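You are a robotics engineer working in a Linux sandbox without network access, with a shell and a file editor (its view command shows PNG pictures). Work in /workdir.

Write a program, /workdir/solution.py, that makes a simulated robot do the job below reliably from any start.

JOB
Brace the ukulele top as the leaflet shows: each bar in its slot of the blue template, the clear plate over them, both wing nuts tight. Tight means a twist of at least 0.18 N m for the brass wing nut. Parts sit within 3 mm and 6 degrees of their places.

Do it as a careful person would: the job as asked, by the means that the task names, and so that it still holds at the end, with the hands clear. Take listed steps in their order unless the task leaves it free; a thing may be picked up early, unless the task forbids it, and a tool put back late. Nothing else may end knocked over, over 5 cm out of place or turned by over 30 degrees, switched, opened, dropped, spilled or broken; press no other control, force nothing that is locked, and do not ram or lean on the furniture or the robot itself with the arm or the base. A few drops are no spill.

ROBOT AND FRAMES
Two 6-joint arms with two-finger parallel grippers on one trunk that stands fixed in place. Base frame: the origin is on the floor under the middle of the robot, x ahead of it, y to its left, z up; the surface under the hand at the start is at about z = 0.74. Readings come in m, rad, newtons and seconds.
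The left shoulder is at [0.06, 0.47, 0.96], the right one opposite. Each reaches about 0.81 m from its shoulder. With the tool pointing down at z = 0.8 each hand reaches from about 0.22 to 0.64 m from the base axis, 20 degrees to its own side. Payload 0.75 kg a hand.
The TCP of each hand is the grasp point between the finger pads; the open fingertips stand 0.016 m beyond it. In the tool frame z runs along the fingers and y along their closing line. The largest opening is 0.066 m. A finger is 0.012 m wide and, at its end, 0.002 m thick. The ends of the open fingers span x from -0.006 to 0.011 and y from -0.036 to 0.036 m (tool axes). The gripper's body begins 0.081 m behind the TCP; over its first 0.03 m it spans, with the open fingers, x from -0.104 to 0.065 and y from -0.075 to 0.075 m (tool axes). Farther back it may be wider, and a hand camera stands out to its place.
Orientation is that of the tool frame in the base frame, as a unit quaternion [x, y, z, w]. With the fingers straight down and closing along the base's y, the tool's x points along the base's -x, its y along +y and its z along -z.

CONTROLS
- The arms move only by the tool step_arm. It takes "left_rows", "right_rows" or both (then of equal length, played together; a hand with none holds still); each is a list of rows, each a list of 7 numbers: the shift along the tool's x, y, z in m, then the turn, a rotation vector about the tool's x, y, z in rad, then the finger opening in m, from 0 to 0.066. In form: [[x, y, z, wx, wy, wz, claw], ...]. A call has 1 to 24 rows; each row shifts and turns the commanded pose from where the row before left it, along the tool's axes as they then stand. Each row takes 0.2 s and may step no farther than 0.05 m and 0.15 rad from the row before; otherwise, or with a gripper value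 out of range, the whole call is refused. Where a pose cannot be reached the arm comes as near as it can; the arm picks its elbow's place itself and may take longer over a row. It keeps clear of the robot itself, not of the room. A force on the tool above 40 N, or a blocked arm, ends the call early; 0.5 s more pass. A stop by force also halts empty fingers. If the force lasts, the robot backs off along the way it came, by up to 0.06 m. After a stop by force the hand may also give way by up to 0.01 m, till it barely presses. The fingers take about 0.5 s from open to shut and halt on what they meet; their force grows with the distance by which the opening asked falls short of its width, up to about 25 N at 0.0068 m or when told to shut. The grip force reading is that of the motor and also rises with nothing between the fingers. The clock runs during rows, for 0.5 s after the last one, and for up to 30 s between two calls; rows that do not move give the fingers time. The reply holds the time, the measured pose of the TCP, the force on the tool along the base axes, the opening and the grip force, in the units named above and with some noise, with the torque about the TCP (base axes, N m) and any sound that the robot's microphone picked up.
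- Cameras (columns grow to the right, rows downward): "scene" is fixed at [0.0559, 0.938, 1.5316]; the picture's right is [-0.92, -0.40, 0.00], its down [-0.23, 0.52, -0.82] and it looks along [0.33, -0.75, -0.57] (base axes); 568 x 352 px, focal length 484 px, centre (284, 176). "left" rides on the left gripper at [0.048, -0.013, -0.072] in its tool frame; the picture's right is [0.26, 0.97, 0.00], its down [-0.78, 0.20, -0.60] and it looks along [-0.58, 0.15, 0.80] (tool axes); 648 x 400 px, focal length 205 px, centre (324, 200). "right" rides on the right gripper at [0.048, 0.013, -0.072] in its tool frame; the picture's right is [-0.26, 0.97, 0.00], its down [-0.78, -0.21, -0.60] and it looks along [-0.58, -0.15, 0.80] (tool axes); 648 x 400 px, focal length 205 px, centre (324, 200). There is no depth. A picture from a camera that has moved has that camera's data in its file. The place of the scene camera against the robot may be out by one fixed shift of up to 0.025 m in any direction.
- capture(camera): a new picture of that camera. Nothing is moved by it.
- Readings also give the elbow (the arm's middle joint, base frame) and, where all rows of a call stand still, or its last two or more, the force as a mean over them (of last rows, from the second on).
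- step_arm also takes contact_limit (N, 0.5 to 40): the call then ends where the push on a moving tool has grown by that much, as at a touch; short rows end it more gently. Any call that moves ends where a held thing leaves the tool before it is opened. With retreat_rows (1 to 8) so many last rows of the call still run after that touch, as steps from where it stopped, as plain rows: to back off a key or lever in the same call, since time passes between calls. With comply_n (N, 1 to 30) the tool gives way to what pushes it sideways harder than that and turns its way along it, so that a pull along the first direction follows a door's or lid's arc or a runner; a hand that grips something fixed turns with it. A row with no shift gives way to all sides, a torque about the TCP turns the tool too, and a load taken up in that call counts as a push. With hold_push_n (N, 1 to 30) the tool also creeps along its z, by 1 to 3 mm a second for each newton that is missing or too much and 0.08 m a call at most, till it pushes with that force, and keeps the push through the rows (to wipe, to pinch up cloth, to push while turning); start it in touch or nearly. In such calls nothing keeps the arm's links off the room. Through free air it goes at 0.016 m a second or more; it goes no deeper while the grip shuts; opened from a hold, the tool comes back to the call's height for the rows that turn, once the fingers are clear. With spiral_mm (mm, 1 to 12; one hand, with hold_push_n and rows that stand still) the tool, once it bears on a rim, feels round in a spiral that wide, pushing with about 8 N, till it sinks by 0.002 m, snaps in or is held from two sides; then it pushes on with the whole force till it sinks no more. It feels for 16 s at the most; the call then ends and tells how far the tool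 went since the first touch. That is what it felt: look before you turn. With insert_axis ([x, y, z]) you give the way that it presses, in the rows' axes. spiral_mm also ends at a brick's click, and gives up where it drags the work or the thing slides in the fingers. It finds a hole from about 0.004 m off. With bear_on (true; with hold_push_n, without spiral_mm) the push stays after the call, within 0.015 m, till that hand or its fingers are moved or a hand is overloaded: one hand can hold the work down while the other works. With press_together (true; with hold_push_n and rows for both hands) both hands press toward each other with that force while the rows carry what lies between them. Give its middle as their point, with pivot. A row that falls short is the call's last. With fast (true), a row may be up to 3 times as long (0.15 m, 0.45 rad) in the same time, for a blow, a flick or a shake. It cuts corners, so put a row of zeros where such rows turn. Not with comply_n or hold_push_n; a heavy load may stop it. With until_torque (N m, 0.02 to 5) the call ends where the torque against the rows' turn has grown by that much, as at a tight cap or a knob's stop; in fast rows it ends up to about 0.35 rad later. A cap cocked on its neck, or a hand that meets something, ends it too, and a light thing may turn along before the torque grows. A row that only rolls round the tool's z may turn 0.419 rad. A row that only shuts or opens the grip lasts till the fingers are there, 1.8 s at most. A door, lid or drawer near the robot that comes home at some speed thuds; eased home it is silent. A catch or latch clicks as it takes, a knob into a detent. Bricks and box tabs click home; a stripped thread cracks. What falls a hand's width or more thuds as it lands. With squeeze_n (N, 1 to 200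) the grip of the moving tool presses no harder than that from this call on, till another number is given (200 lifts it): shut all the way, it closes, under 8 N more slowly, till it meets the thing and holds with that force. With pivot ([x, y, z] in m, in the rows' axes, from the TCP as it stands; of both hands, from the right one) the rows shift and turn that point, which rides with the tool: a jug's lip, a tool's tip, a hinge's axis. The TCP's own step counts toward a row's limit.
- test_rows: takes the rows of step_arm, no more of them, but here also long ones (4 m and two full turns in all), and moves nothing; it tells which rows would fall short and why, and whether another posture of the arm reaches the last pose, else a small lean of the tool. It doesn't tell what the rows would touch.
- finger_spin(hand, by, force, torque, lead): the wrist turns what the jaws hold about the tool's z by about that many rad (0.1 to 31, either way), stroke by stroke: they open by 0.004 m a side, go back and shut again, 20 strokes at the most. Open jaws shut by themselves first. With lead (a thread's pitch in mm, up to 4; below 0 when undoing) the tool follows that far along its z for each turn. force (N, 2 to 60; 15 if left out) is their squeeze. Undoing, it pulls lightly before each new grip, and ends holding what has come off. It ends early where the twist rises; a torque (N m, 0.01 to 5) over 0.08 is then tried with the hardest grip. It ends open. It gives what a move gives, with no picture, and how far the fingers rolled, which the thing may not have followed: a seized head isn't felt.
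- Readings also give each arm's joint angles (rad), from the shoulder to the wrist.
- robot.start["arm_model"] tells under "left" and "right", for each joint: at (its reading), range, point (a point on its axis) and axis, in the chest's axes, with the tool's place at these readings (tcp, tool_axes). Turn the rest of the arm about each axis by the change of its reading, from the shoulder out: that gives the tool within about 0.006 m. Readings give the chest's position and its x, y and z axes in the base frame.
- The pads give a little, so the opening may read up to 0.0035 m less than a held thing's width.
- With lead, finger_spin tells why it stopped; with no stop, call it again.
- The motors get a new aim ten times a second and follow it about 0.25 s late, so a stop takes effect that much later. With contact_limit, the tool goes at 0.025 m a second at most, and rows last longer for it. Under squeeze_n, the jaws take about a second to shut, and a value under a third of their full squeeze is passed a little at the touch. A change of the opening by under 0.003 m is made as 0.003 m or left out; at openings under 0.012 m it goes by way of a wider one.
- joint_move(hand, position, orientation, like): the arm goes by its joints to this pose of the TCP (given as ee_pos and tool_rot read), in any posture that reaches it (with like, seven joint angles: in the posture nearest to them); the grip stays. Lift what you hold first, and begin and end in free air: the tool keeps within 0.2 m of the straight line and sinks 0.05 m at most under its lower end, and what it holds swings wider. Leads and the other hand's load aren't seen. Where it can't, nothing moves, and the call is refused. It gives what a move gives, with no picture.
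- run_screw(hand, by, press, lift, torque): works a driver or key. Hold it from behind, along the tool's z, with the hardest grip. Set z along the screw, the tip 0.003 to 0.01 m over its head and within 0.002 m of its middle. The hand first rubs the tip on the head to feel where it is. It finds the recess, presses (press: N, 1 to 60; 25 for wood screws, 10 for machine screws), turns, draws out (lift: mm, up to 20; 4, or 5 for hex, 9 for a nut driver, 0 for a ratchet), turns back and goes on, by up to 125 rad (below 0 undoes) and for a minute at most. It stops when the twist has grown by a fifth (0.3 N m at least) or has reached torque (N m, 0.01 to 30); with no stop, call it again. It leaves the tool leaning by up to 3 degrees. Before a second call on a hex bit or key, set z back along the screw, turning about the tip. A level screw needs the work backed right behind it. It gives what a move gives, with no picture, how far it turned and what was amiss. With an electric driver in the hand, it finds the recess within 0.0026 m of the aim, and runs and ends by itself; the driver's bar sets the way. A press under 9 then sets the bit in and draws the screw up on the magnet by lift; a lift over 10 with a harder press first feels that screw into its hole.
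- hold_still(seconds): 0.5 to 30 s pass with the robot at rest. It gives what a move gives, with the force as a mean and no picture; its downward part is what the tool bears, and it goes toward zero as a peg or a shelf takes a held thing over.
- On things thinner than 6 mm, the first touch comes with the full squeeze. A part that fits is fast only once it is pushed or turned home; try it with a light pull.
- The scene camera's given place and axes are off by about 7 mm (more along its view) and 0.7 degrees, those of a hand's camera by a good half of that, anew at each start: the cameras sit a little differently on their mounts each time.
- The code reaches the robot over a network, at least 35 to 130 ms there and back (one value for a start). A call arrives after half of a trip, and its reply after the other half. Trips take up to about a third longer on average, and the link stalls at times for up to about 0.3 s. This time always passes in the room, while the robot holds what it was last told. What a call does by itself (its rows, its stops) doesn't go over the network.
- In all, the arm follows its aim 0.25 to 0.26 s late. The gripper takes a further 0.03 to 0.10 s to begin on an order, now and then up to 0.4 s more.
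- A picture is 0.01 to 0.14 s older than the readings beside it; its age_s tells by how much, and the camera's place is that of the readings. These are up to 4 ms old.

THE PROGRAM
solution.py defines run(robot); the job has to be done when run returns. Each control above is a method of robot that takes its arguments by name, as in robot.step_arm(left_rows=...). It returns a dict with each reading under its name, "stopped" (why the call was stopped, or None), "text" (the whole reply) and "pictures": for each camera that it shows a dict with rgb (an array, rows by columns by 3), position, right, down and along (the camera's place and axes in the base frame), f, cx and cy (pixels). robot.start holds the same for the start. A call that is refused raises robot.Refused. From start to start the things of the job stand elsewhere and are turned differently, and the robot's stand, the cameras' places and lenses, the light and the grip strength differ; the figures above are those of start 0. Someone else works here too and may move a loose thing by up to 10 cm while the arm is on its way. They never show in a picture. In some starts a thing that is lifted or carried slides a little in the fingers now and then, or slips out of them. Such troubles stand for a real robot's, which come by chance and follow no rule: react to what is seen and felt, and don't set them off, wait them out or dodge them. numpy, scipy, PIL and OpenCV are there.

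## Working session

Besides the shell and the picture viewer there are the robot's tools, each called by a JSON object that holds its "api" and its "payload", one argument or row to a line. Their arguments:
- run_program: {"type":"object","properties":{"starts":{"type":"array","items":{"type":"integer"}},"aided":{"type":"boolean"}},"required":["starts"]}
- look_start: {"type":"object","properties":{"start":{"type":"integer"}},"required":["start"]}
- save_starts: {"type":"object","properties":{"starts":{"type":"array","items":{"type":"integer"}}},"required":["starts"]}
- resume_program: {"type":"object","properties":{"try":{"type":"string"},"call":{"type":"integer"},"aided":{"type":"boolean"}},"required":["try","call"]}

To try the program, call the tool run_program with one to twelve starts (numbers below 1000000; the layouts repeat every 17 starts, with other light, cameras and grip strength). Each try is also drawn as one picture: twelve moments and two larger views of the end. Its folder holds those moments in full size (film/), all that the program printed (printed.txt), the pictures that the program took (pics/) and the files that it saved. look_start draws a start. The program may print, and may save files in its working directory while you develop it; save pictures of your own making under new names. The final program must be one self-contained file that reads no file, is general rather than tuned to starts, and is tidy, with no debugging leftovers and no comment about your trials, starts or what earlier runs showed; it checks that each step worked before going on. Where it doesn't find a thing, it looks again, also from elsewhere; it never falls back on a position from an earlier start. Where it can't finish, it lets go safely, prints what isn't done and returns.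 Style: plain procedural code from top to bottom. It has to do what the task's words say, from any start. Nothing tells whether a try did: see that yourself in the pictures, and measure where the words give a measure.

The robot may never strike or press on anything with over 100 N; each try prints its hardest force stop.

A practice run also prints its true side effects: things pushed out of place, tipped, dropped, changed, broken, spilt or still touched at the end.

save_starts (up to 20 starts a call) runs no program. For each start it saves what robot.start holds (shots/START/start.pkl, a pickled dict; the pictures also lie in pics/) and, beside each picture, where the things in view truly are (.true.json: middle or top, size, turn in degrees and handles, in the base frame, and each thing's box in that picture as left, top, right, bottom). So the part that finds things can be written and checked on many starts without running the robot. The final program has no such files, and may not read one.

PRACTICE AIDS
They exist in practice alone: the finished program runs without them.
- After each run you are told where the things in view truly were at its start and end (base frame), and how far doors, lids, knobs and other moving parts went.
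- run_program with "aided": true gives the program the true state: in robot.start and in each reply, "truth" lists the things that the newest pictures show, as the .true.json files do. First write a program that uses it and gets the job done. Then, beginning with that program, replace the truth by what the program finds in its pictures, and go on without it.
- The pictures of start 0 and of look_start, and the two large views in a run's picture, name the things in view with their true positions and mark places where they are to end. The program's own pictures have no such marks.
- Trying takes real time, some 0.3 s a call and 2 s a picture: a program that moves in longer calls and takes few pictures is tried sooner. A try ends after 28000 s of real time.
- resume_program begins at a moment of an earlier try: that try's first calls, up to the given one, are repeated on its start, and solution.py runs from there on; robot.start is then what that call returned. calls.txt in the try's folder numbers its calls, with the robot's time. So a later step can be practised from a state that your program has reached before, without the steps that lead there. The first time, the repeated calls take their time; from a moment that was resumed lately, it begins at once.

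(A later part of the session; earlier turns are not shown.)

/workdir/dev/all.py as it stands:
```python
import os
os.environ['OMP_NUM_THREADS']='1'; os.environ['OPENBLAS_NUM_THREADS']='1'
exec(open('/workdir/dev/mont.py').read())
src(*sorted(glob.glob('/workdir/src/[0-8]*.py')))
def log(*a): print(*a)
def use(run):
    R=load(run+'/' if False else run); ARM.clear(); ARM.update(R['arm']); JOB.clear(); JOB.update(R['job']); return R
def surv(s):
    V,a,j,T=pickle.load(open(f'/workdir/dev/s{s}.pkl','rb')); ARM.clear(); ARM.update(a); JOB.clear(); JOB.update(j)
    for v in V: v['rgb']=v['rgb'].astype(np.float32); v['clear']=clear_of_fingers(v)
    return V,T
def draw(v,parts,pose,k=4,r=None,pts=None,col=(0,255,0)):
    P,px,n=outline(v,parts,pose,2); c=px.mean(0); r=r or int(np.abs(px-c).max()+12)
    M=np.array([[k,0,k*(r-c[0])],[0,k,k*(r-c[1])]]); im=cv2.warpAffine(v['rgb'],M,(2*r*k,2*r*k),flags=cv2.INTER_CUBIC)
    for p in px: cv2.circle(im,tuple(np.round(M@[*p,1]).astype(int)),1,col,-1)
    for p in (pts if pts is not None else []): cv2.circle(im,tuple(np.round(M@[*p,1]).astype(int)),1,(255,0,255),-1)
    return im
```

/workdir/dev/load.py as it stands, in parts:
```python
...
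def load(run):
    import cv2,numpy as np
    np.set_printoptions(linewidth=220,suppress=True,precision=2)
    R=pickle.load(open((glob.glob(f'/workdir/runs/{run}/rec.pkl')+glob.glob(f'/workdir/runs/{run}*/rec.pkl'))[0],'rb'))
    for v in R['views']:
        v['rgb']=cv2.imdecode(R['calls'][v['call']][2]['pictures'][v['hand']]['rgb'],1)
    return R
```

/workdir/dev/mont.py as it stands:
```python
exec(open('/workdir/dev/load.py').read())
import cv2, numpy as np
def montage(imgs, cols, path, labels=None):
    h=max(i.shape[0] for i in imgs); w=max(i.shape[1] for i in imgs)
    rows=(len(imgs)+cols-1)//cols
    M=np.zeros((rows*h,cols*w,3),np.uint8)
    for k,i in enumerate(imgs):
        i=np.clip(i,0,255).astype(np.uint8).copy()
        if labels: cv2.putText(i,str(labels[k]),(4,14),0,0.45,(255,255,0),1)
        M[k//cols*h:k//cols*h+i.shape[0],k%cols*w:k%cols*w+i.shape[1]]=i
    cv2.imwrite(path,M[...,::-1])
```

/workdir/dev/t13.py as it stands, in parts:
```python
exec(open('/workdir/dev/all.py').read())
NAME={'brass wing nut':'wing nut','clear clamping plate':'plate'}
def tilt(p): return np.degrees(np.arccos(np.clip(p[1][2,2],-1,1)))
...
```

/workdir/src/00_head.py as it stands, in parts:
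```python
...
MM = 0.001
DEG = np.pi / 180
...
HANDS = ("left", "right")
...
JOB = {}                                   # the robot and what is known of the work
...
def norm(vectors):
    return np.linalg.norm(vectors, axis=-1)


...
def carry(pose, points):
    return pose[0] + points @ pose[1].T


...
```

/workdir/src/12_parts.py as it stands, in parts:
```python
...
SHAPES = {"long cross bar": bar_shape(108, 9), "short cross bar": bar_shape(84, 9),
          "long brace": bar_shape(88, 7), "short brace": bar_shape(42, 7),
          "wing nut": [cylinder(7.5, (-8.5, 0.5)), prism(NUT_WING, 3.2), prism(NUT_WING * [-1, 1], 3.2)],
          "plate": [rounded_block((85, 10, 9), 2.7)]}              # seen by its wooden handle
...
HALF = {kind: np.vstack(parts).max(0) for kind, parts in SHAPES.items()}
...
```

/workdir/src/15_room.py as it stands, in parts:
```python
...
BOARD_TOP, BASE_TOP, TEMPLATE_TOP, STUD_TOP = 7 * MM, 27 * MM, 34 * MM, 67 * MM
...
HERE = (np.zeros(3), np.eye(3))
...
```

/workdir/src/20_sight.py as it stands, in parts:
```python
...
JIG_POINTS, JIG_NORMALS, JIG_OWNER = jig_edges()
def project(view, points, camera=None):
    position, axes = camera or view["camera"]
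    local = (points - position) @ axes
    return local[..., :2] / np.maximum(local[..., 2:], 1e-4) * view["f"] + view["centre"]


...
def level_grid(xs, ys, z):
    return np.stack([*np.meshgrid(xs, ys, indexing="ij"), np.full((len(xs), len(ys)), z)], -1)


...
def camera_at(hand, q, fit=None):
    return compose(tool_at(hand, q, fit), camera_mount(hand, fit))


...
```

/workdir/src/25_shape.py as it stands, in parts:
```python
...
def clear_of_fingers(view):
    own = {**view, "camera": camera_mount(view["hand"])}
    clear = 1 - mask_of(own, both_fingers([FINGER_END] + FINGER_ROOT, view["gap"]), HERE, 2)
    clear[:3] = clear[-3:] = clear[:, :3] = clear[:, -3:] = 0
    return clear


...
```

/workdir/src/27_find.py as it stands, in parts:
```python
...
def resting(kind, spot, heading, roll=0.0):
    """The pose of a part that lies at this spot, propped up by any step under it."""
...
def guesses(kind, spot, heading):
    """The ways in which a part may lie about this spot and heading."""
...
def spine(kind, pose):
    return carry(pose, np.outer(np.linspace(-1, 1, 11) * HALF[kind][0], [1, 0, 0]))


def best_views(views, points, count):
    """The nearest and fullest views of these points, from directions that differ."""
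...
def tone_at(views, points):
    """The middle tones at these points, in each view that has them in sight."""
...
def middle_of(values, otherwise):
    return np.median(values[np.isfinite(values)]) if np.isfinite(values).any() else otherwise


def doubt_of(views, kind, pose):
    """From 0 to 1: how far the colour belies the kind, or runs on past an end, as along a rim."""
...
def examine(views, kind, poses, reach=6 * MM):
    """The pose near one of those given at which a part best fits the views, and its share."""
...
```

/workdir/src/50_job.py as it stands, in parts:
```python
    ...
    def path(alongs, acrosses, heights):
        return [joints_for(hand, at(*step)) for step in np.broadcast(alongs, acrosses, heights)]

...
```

View /tmp/m.png

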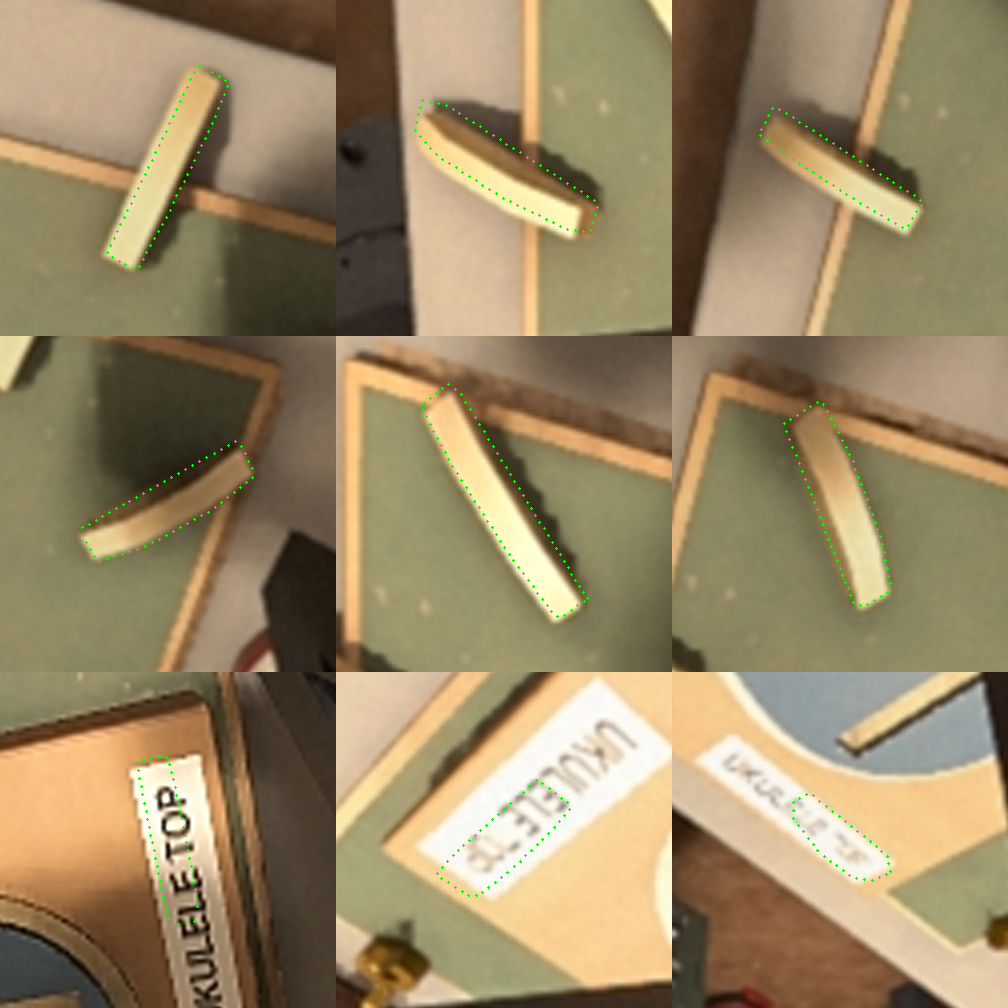

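```bash
cd /workdir && ls dev/s*.pkl | tr '\n' ' '; ls runs; cat dev/t13.py; cat > dev/t35.py <<'E'
# colour statistics of true parts in survey views
exec(open('dev/all.py').read())
def show(p): return ''
def log(*a): pass
NAME={"brass wing nut":"wing nut","clear clamping plate":"plate"}
for d in sorted(glob.glob('runs/017_start*/rec.pkl')):
    R=use(d.split('/')[1]); JOB['place']=HERE; JOB['things']=[]
    n0=int([l for l in open(d.replace('rec.pkl','log.txt')) if 'STEP slot 0' in l][0].split()[0][1:])
    V=[v for v in R['views'] if v['n']<=n0][2:]
    for v in V: v['clear']=clear_of_fingers(v); v['camera']=camera_at(v['hand'],v['q'])
    blue=JIG_POINTS[JIG_OWNER==-1]-6*MM*JIG_NORMALS[JIG_OWNER==-1]
    tan=level_grid(np.array([-0.085,0.085]),np.arange(-0.05,0.0,0.01),BASE_TOP).reshape(-1,3)
    print(d[5:16],*[(h,np.nanmedian(tone_at([v for v in V if v['hand']==h][:8],blue),0)@np.array([[1,-1,0,0],[0,1,-1,0],[0,1,0,0]]).T) for h in HANDS])
    T={}
    for v in V:
        for x in v['truth']:
            if 'bar' in x['name'] or 'brace' in x['name']:
                c=np.array(x['centre'])-R['origin']; T[tuple((c*100).round())]=(x['name'],c,x['yaw'],x['tilt'])
    for kind,c,yaw,tilt in sorted(T.values(),key=lambda t:t[0]):
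        if kind not in SHAPES: continue
        pose=resting(kind,c,yaw*DEG); near=best_views(V,spine(kind,pose),3)
        pose,share=examine(near,kind,guesses(kind,c,yaw*DEG)); out=[]
        for end in (1,-1):
            inner = tone_at(near, carry(pose, np.outer(np.linspace(0.2, 0.85, 6) * end * HALF[kind][0], [1, 0, 0])))
            past = tone_at(near, carry(pose, np.outer(end * (HALF[kind][0] + np.arange(5, 11) * MM), [1, 0, 0])))
            out+=[middle_of(inner@[1,-1,0,0],9),middle_of(norm((inner - past)[:, :3]), 9)]
        print('   ',''.join(w[0] for w in kind.split()),tilt,'%.2f'%share,'d%.1f'%doubt_of(near,kind,pose),np.array(out)[[0,2,1,3]],end=';')
    print()
E
time python3 dev/t35.py
```

```text
dev/s1.pkl dev/s11.pkl dev/s13.pkl dev/s14.pkl dev/s16.pkl dev/s2.pkl dev/s4.pkl dev/s5.pkl dev/s6.pkl dev/s7.pkl dev/s8.pkl dev/s9.pkl dev/seated017.pkl 002_start1
003_start0
005_start0
005_start5
006_start0
007_start0
008_start0
009_start0
009_start5
010_start1
010_start11
010_start13
010_start14
010_start16
010_start2
010_start4
010_start5
010_start6
010_start7
010_start8
010_start9
011_start10
012_start10
013_start10
013_start12
013_start20
013_start27
013_start29
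013_start3
014_start10
014_start12
014_start27
014_start3
015_start0
015_start1
015_start10
015_start11
015_start18
015_start2
015_start28
015_start4
015_start5
015_start6
015_start8
015_start9
016_start8
017_start34
017_start35
017_start36
017_start37
017_start39
017_start40
017_start41
017_start43
017_start46
017_start47
017_start48
017_start50
018_start10
018_start3
019_start3
exec(open('/workdir/dev/all.py').read())
NAME={'brass wing nut':'wing nut','clear clamping plate':'plate'}
def tilt(p): return np.degrees(np.arccos(np.clip(p[1][2,2],-1,1)))
def show(p): return p
C=[]
def log(*a): C.append(a)
for s in map(int,sys.argv[1:]):
    V,T=surv(s); JOB['things']=[]; JOB['place']=HERE; JOB['barren']=[]; C.clear(); t=time.time()
    search_bench(V,0.45); out=[]
    for th in JOB['things']:
        c=[x for x in T if NAME.get(x['name'],x['name'])==th['kind']]
        x=min(c,key=lambda x:norm(x['p']-th['pose'][0])); d=norm(x['p']+(th['kind']=='plate')*0.004*UP-th['pose'][0])*1000
        bad=d>5 or abs(tilt(th['pose'])-x['tilt'])>15
        out.append(f"{th['share']:.2f}"+(f"[{th['kind']} d{d:.0f} T{tilt(th['pose']):.0f}/{x['tilt']} at {np.round(th['pose'][0]*1000)}]" if bad else ''))
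    fp={}
    for _,k,p,sh in C:
        d=min(norm(x['p']-p[0]) for x in T if NAME.get(x['name'],x['name'])==k)
        if d>0.03 and sh>fp.get(k,(0,))[0]: fp[k]=(round(float(sh),2),np.round(p[0][:2]*1000).astype(int).tolist())
    print(s,f"{time.time()-t:.0f}s",len(C),*out,missing(),'FP',{k:v for k,v in fp.items() if v[0]>0.45},flush=True)
017_start36 ('left', array([-0.19, -0.14,  5.01])) ('right', array([-0.14, -0.09,  4.64]))
    lb 0 0.89 d0.0 [0.11 0.11 0.93 0.78];    lb 90 0.70 d0.0 [0.11 0.1  1.29 1.12];    lb 0 0.92 d0.0 [0.04 0.11 1.04 1.38];    lcb 0 0.79 d0.2 [0.32 0.39 0.91 1.03];    sb 0 0.80 d0.0 [0.09 0.13 0.7  0.6 ];    sb 0 0.96 d0.0 [0.11 0.07 0.78 0.95];    scb 0 0.67 d0.9 [0.42 0.26 0.5  0.38];
017_start37 ('left', array([-0.09, -0.04,  4.98])) ('right', array([-0.13, -0.09,  4.92]))
    lb 0 0.95 d0.0 [0.09 0.18 0.82 0.93];    lb 0 0.94 d0.0 [0.09 0.19 1.09 1.14];    lb 0 0.93 d0.0 [0.06 0.17 0.91 1.57];    lcb 0 0.89 d0.0 [0.36 0.48 0.74 1.23];    sb 0 0.65 d0.0 [0.14 0.1  0.52 0.96];    sb 0 0.87 d0.0 [0.17 0.09 0.66 0.84];    scb 10 0.94 d0.0 [0.49 0.45 0.72 0.58];
017_start39 ('left', array([-0.12, -0.09,  4.82])) ('right', array([-0.11, -0.07,  4.93]))
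    lb 0 0.90 d0.0 [0.19 0.18 0.85 0.92];    lb 0 0.89 d0.0 [0.15 0.17 1.   0.94];    lb 0 0.87 d0.0 [0.16 0.14 0.46 0.69];    lcb 0 0.91 d0.0 [0.36 0.4  0.27 0.25];    sb 13 0.85 d0.0 [0.18 0.16 0.74 0.82];    sb 0 0.88 d0.0 [0.16 0.18 0.45 0.38];    scb 0 0.94 d0.0 [0.49 0.33 1.1  0.35];
017_start40 ('left', array([-0.12, -0.05,  5.04])) ('right', array([-0.15, -0.09,  4.71]))
    lb 125 0.57 d0.0 [0.17 0.2  0.42 0.93];    lb 0 0.86 d0.0 [0.11 0.16 0.93 0.89];    lb 0 0.79 d0.0 [0.15 0.13 0.87 1.1 ];    lcb 0 0.84 d0.0 [0.34 0.41 0.25 0.3 ];    sb 0 0.79 d0.0 [0.11 0.14 0.95 0.91];    sb 0 0.89 d0.0 [0.11 0.15 0.87 1.11];    scb 0 0.92 d0.0 [0.38 0.46 0.37 0.48];
017_start41 ('left', array([-0.1 , -0.02,  5.12])) ('right', array([-0.09,  0.03,  4.88]))
    lb 0 0.80 d0.3 [0.08 0.2  0.29 0.97];    lb 0 0.88 d0.0 [0.13 0.05 1.1  0.9 ];    lb 180 0.53 d0.0 [0.07 0.04 1.78 0.44];    lcb 0 0.82 d0.3 [0.31 0.39 0.24 0.18];    sb 0 0.74 d0.0 [0.08 0.08 0.87 0.82];    sb 0 0.84 d0.0 [0.1  0.11 0.79 1.03];    scb 0 0.95 d0.0 [0.45 0.41 0.52 0.37];
017_start46 ('left', array([-0.1 , -0.  ,  4.95])) ('right', array([-0.1 , -0.01,  4.82]))
    lb 0 0.86 d0.0 [0.2  0.19 0.57 0.69];    lb 0 0.87 d0.0 [0.15 0.18 0.98 0.95];    lb 0 0.77 d0.0 [0.18 0.13 1.01 0.76];    lcb 0 0.83 d0.0 [0.39 0.45 1.2  0.68];    sb 0 0.97 d0.0 [0.15 0.16 0.96 1.01];    sb 0 0.81 d0.0 [0.16 0.2  0.72 1.08];    scb 0 0.95 d0.0 [0.54 0.56 1.46 1.4 ];
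017_start48 ('left', array([-0.1 ,  0.01,  4.98])) ('right', array([-0.16, -0.01,  4.81]))
    lb 0 0.93 d0.0 [0.17 0.2  0.77 0.82];    lb 0 0.90 d0.0 [0.15 0.19 0.98 0.92];    lb 0 0.95 d0.0 [0.16 0.17 0.98 1.1 ];    lcb 0 0.74 d0.5 [0.36 0.46 0.26 0.15];    sb 0 0.85 d0.0 [0.17 0.16 0.92 0.96];    sb 14 0.75 d0.0 [0.19 0.2  1.19 1.48];    scb 0 0.91 d0.0 [0.4  0.49 0.36 0.98];
017_start50 ('left', array([-0.05,  0.  ,  5.11])) ('right', array([-0.1 , -0.02,  4.9 ]))
    lb 0 0.79 d0.0 [0.12 0.17 0.35 0.76];    lb 0 0.67 d0.0 [0.07 0.13 0.44 0.37];    lb 0 0.68 d0.0 [0.02 0.16 0.85 0.96];    lcb 0 0.91 d0.0 [0.4  0.46 0.25 0.2 ];    sb 0 0.53 d0.0 [0.23 0.05 0.68 0.86];    sb 17 0.47 d0.0 [0.15 0.11 0.94 1.36];    scb 0 0.93 d0.0 [0.41 0.5  0.36 0.44];
real	1m35.337s
user	1m29.980s
sys	0m5.142s
```

```bash
cd /workdir && cat > dev/t36.py <<'E'
# cache true parts with their best survey views; compare tints
exec(open('dev/all.py').read())
def show(p): return ''
def log(*a): pass
if not os.path.exists('dev/parts017.pkl'):
    out=[]
    for d in sorted(glob.glob('runs/017_start*/rec.pkl')):
        R=use(d.split('/')[1]); JOB['place']=HERE; JOB['things']=[]
        n0=int([l for l in open(d.replace('rec.pkl','log.txt')) if 'STEP slot 0' in l][0].split()[0][1:])
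        V=[v for v in R['views'] if v['n']<=n0][2:]
        for v in V: v['clear']=clear_of_fingers(v); v['camera']=camera_at(v['hand'],v['q'])
        T={}
        for v in V:
            for x in v['truth']:
                if 'bar' in x['name'] or 'brace' in x['name']:
                    c=np.array(x['centre'])-R['origin']; T[tuple((c*100).round())]=(x['name'],c,x['yaw'],x['tilt'])
        for kind,c,yaw,tilt in sorted(T.values(),key=lambda t:t[0]):
            if kind in SHAPES:
                near=best_views(V,spine(kind,resting(kind,c,yaw*DEG)),3)
                out.append((d[14:16],kind,c,yaw,tilt,[{k:v[k] for k in ('rgb','clear','camera','f','centre')} for v in near]))
    pickle.dump(out,open('dev/parts017.pkl','wb'))
P=pickle.load(open('dev/parts017.pkl','rb')); JOB.update(place=HERE,things=[])
for tint in ([-1.5,1,.5,0],[-1.5,1,.5,-.2],[-1.5,1,.5,-.4],[-1.5,.8,.5,-.2]):
    tint_of=lambda k,p=None: np.array(tint)
    S=[]
    for s,kind,c,yaw,tilt,near in P:
        if 'brace' in kind:
            pose,share=examine(near,kind,guesses(kind,c,yaw*DEG)); S.append((share,norm(pose[0]-c)*1000,s,tilt))
    S.sort(); print(tint,'mean %.3f err %.2f'%(np.mean([x[0] for x in S]),np.mean([x[1] for x in S])),[('%.2f'%x[0],'%.1f'%x[1],x[2],x[3]) for x in S[:7]])
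E
time python3 dev/t36.py
```

```text
[-1.5, 1, 0.5, 0] mean 0.812 err 1.52 [('0.47', '7.6', '50', 17), ('0.53', '0.4', '50', 0), ('0.53', '2.4', '41', 180), ('0.57', '6.4', '40', 125), ('0.65', '0.7', '37', 0), ('0.67', '1.2', '50', 0), ('0.68', '0.7', '50', 0)]
[-1.5, 1, 0.5, -0.2] mean 0.838 err 1.36 [('0.57', '6.4', '40', 125), ('0.59', '1.0', '41', 180), ('0.65', '0.4', '50', 0), ('0.70', '1.5', '36', 90), ('0.71', '0.7', '37', 0), ('0.73', '3.5', '46', 0), ('0.75', '2.1', '48', 14)]
[-1.5, 1, 0.5, -0.4] mean 0.842 err 1.40 [('0.57', '6.4', '40', 125), ('0.60', '1.1', '41', 180), ('0.67', '1.9', '50', 0), ('0.68', '1.5', '36', 90), ('0.69', '2.1', '46', 0), ('0.73', '0.7', '37', 0), ('0.75', '2.1', '48', 14)]
[-1.5, 0.8, 0.5, -0.2] mean 0.845 err 1.39 [('0.57', '5.5', '40', 125), ('0.65', '1.3', '41', 180), ('0.69', '1.7', '36', 90), ('0.70', '2.0', '50', 0), ('0.70', '2.1', '46', 0), ('0.75', '0.8', '37', 0), ('0.80', '1.0', '40', 0)]
real	3m36.809s
user	3m28.431s
sys	0m6.476s
```

```bash
cd /workdir && cat dev/t15.py dev/t17.py; cat > dev/t37.py <<'E'
exec(open('dev/all.py').read())
ims=[]
for s,p in ((4,(0.251,0.29,0.005)),(11,(0.202,0.307,0.005))):
    V,T=surv(s); p=np.array(p)
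    print([(x['name'],(x['p']*1000).round(),x['yaw'],x['tilt']) for x in T if x['p'][1]>0.15 and x['p'][0]>0.05])
    for v in best_views(V,p+np.outer(np.linspace(-.03,.03,5),[1,0,0]),2):
        c=project(v,p); k=3; r=80
        M=np.array([[k,0,k*(r-c[0])],[0,k,k*(r-c[1])]]); ims.append(cv2.warpAffine(v['rgb'],M,(2*r*k,2*r*k),flags=cv2.INTER_CUBIC))
montage(ims,2,'/tmp/m.png')
E
python3 dev/t37.py
```

```text
exec(open('/workdir/dev/all.py').read())
def setup(s):
    V,T=surv(s); JOB.update(things=pickle.load(open(f'/workdir/dev/things{s}.pkl','rb')),place=HERE,barren=[],last=np.zeros(3),chance=np.random.default_rng(0),filled=[])
    for h in HANDS:
        ARM[h]['q']=ARM[h]['goal']=inverse(h,rest_pose(h)); ARM[h]['gap']=0.066
    return V,T
if __name__=='__main__':
    V,T=setup(1)
    th=[t for t in JOB['things'] if t['kind']=='wing nut' and t['pose'][1][2,2]<0.5][0]
    for price,grip,w,d in grips('wing nut',th['pose'][1][2])[:8]:
        p=compose(th['pose'],grip); c=hand_points(w+0.0035)
        print(price,strain('right',p),joints_for('right',p).round(2),clearance(shifted(p,0.0056*UP),c,clutter(th)),clearance(shifted(p,0.0056*UP),c,supports()))
exec(open('/workdir/dev/t14.py').read().split("for s in map")[0])
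def why(th,n=6):
    out=[]; kind=th['kind']
    cl=clutter(th); fl=supports()
    for price,grip,w,d in grips(kind,th['pose'][1][2]):
        for hand in HANDS:
            p=compose(th['pose'],grip)
            if strain(hand,p)<np.inf and reachable(hand,shifted(p,0.04*UP)):
                c=hand_points(w+0.0035); at=shifted(p,(d-0.0012)*UP)
                a,b=clearance(at,c,cl),clearance(at,c,fl)
                out.append((min(a+0.0015,b+0.0007),price,hand,grip,a,b,at,c))
    out.sort(key=lambda o:-o[0]); print(kind,show(th['pose']),len(out),'reachable')
    for _,price,hand,grip,a,b,at,c in out[:n]:
        P=carry(at,c[0]); i=np.argmin(distances(P,cl)-c[1]); j=np.argmin(distances(P,fl)-c[1])
        print(f'   {price:.1f} {hand} {show(grip)} clutter {a*1000:.1f} at {np.round(P[i]*1000)} tool {np.round(c[0][i]*1000)} floor {b*1000:.1f} at {np.round(P[j]*1000)} tool {np.round(c[0][j]*1000)}')
for s,k,p in [(1,'wing nut',(126,-262)),(9,'wing nut',(176,-260)),(16,'wing nut',(140,-256)),(4,'short cross bar',(251,290)),(11,'long cross bar',(204,308)),(13,'long brace',(254,328)),(14,'wing nut',(201,-255))]:
    V,T=setup(s)
    if s in FIX:
        k,p,y,r=FIX[s]; JOB['things']=[t for t in JOB['things'] if not(t['kind']==k and (norm(t['pose'][0][:2]-np.array(p)*MM)<0.02 or t['pose'][0][2]>0.03))]
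        JOB['things'].append(dict(kind=k,pose=resting(k,np.array([*p,0])*MM,y*DEG,r*DEG),share=.5,hand=None,grip=None,done=False,tries=0))
    print('LAYOUT',s); why(min(loose(k),key=lambda t:norm(t['pose'][0][:2]-np.array(p)*MM)),4)
[('long cross bar', array([205., 238.,  13.]), -90.0, 0), ('short cross bar', array([251., 290.,   4.]), 76.0, 90), ('long brace', array([109., 265.,  13.]), 101.0, 0), ('long brace', array([ 70., 238.,  13.]), -90.0, 0), ('string cleaner bottle', array([115., 340.,  42.]), -90.0, 0), ('guitar polish bottle', array([190., 340.,  50.]), -90.0, 0)]
[('long cross bar', array([202., 307.,   4.]), -179.0, 90), ('short cross bar', array([160., 238.,  13.]), -90.0, 0), ('long brace', array([115., 238.,  13.]), -90.0, 0), ('long brace', array([ 70., 238.,  13.]), -90.0, 0), ('string cleaner bottle', array([115., 340.,  42.]), -90.0, 0), ('guitar polish bottle', array([190., 340.,  50.]), -90.0, 0)]
```

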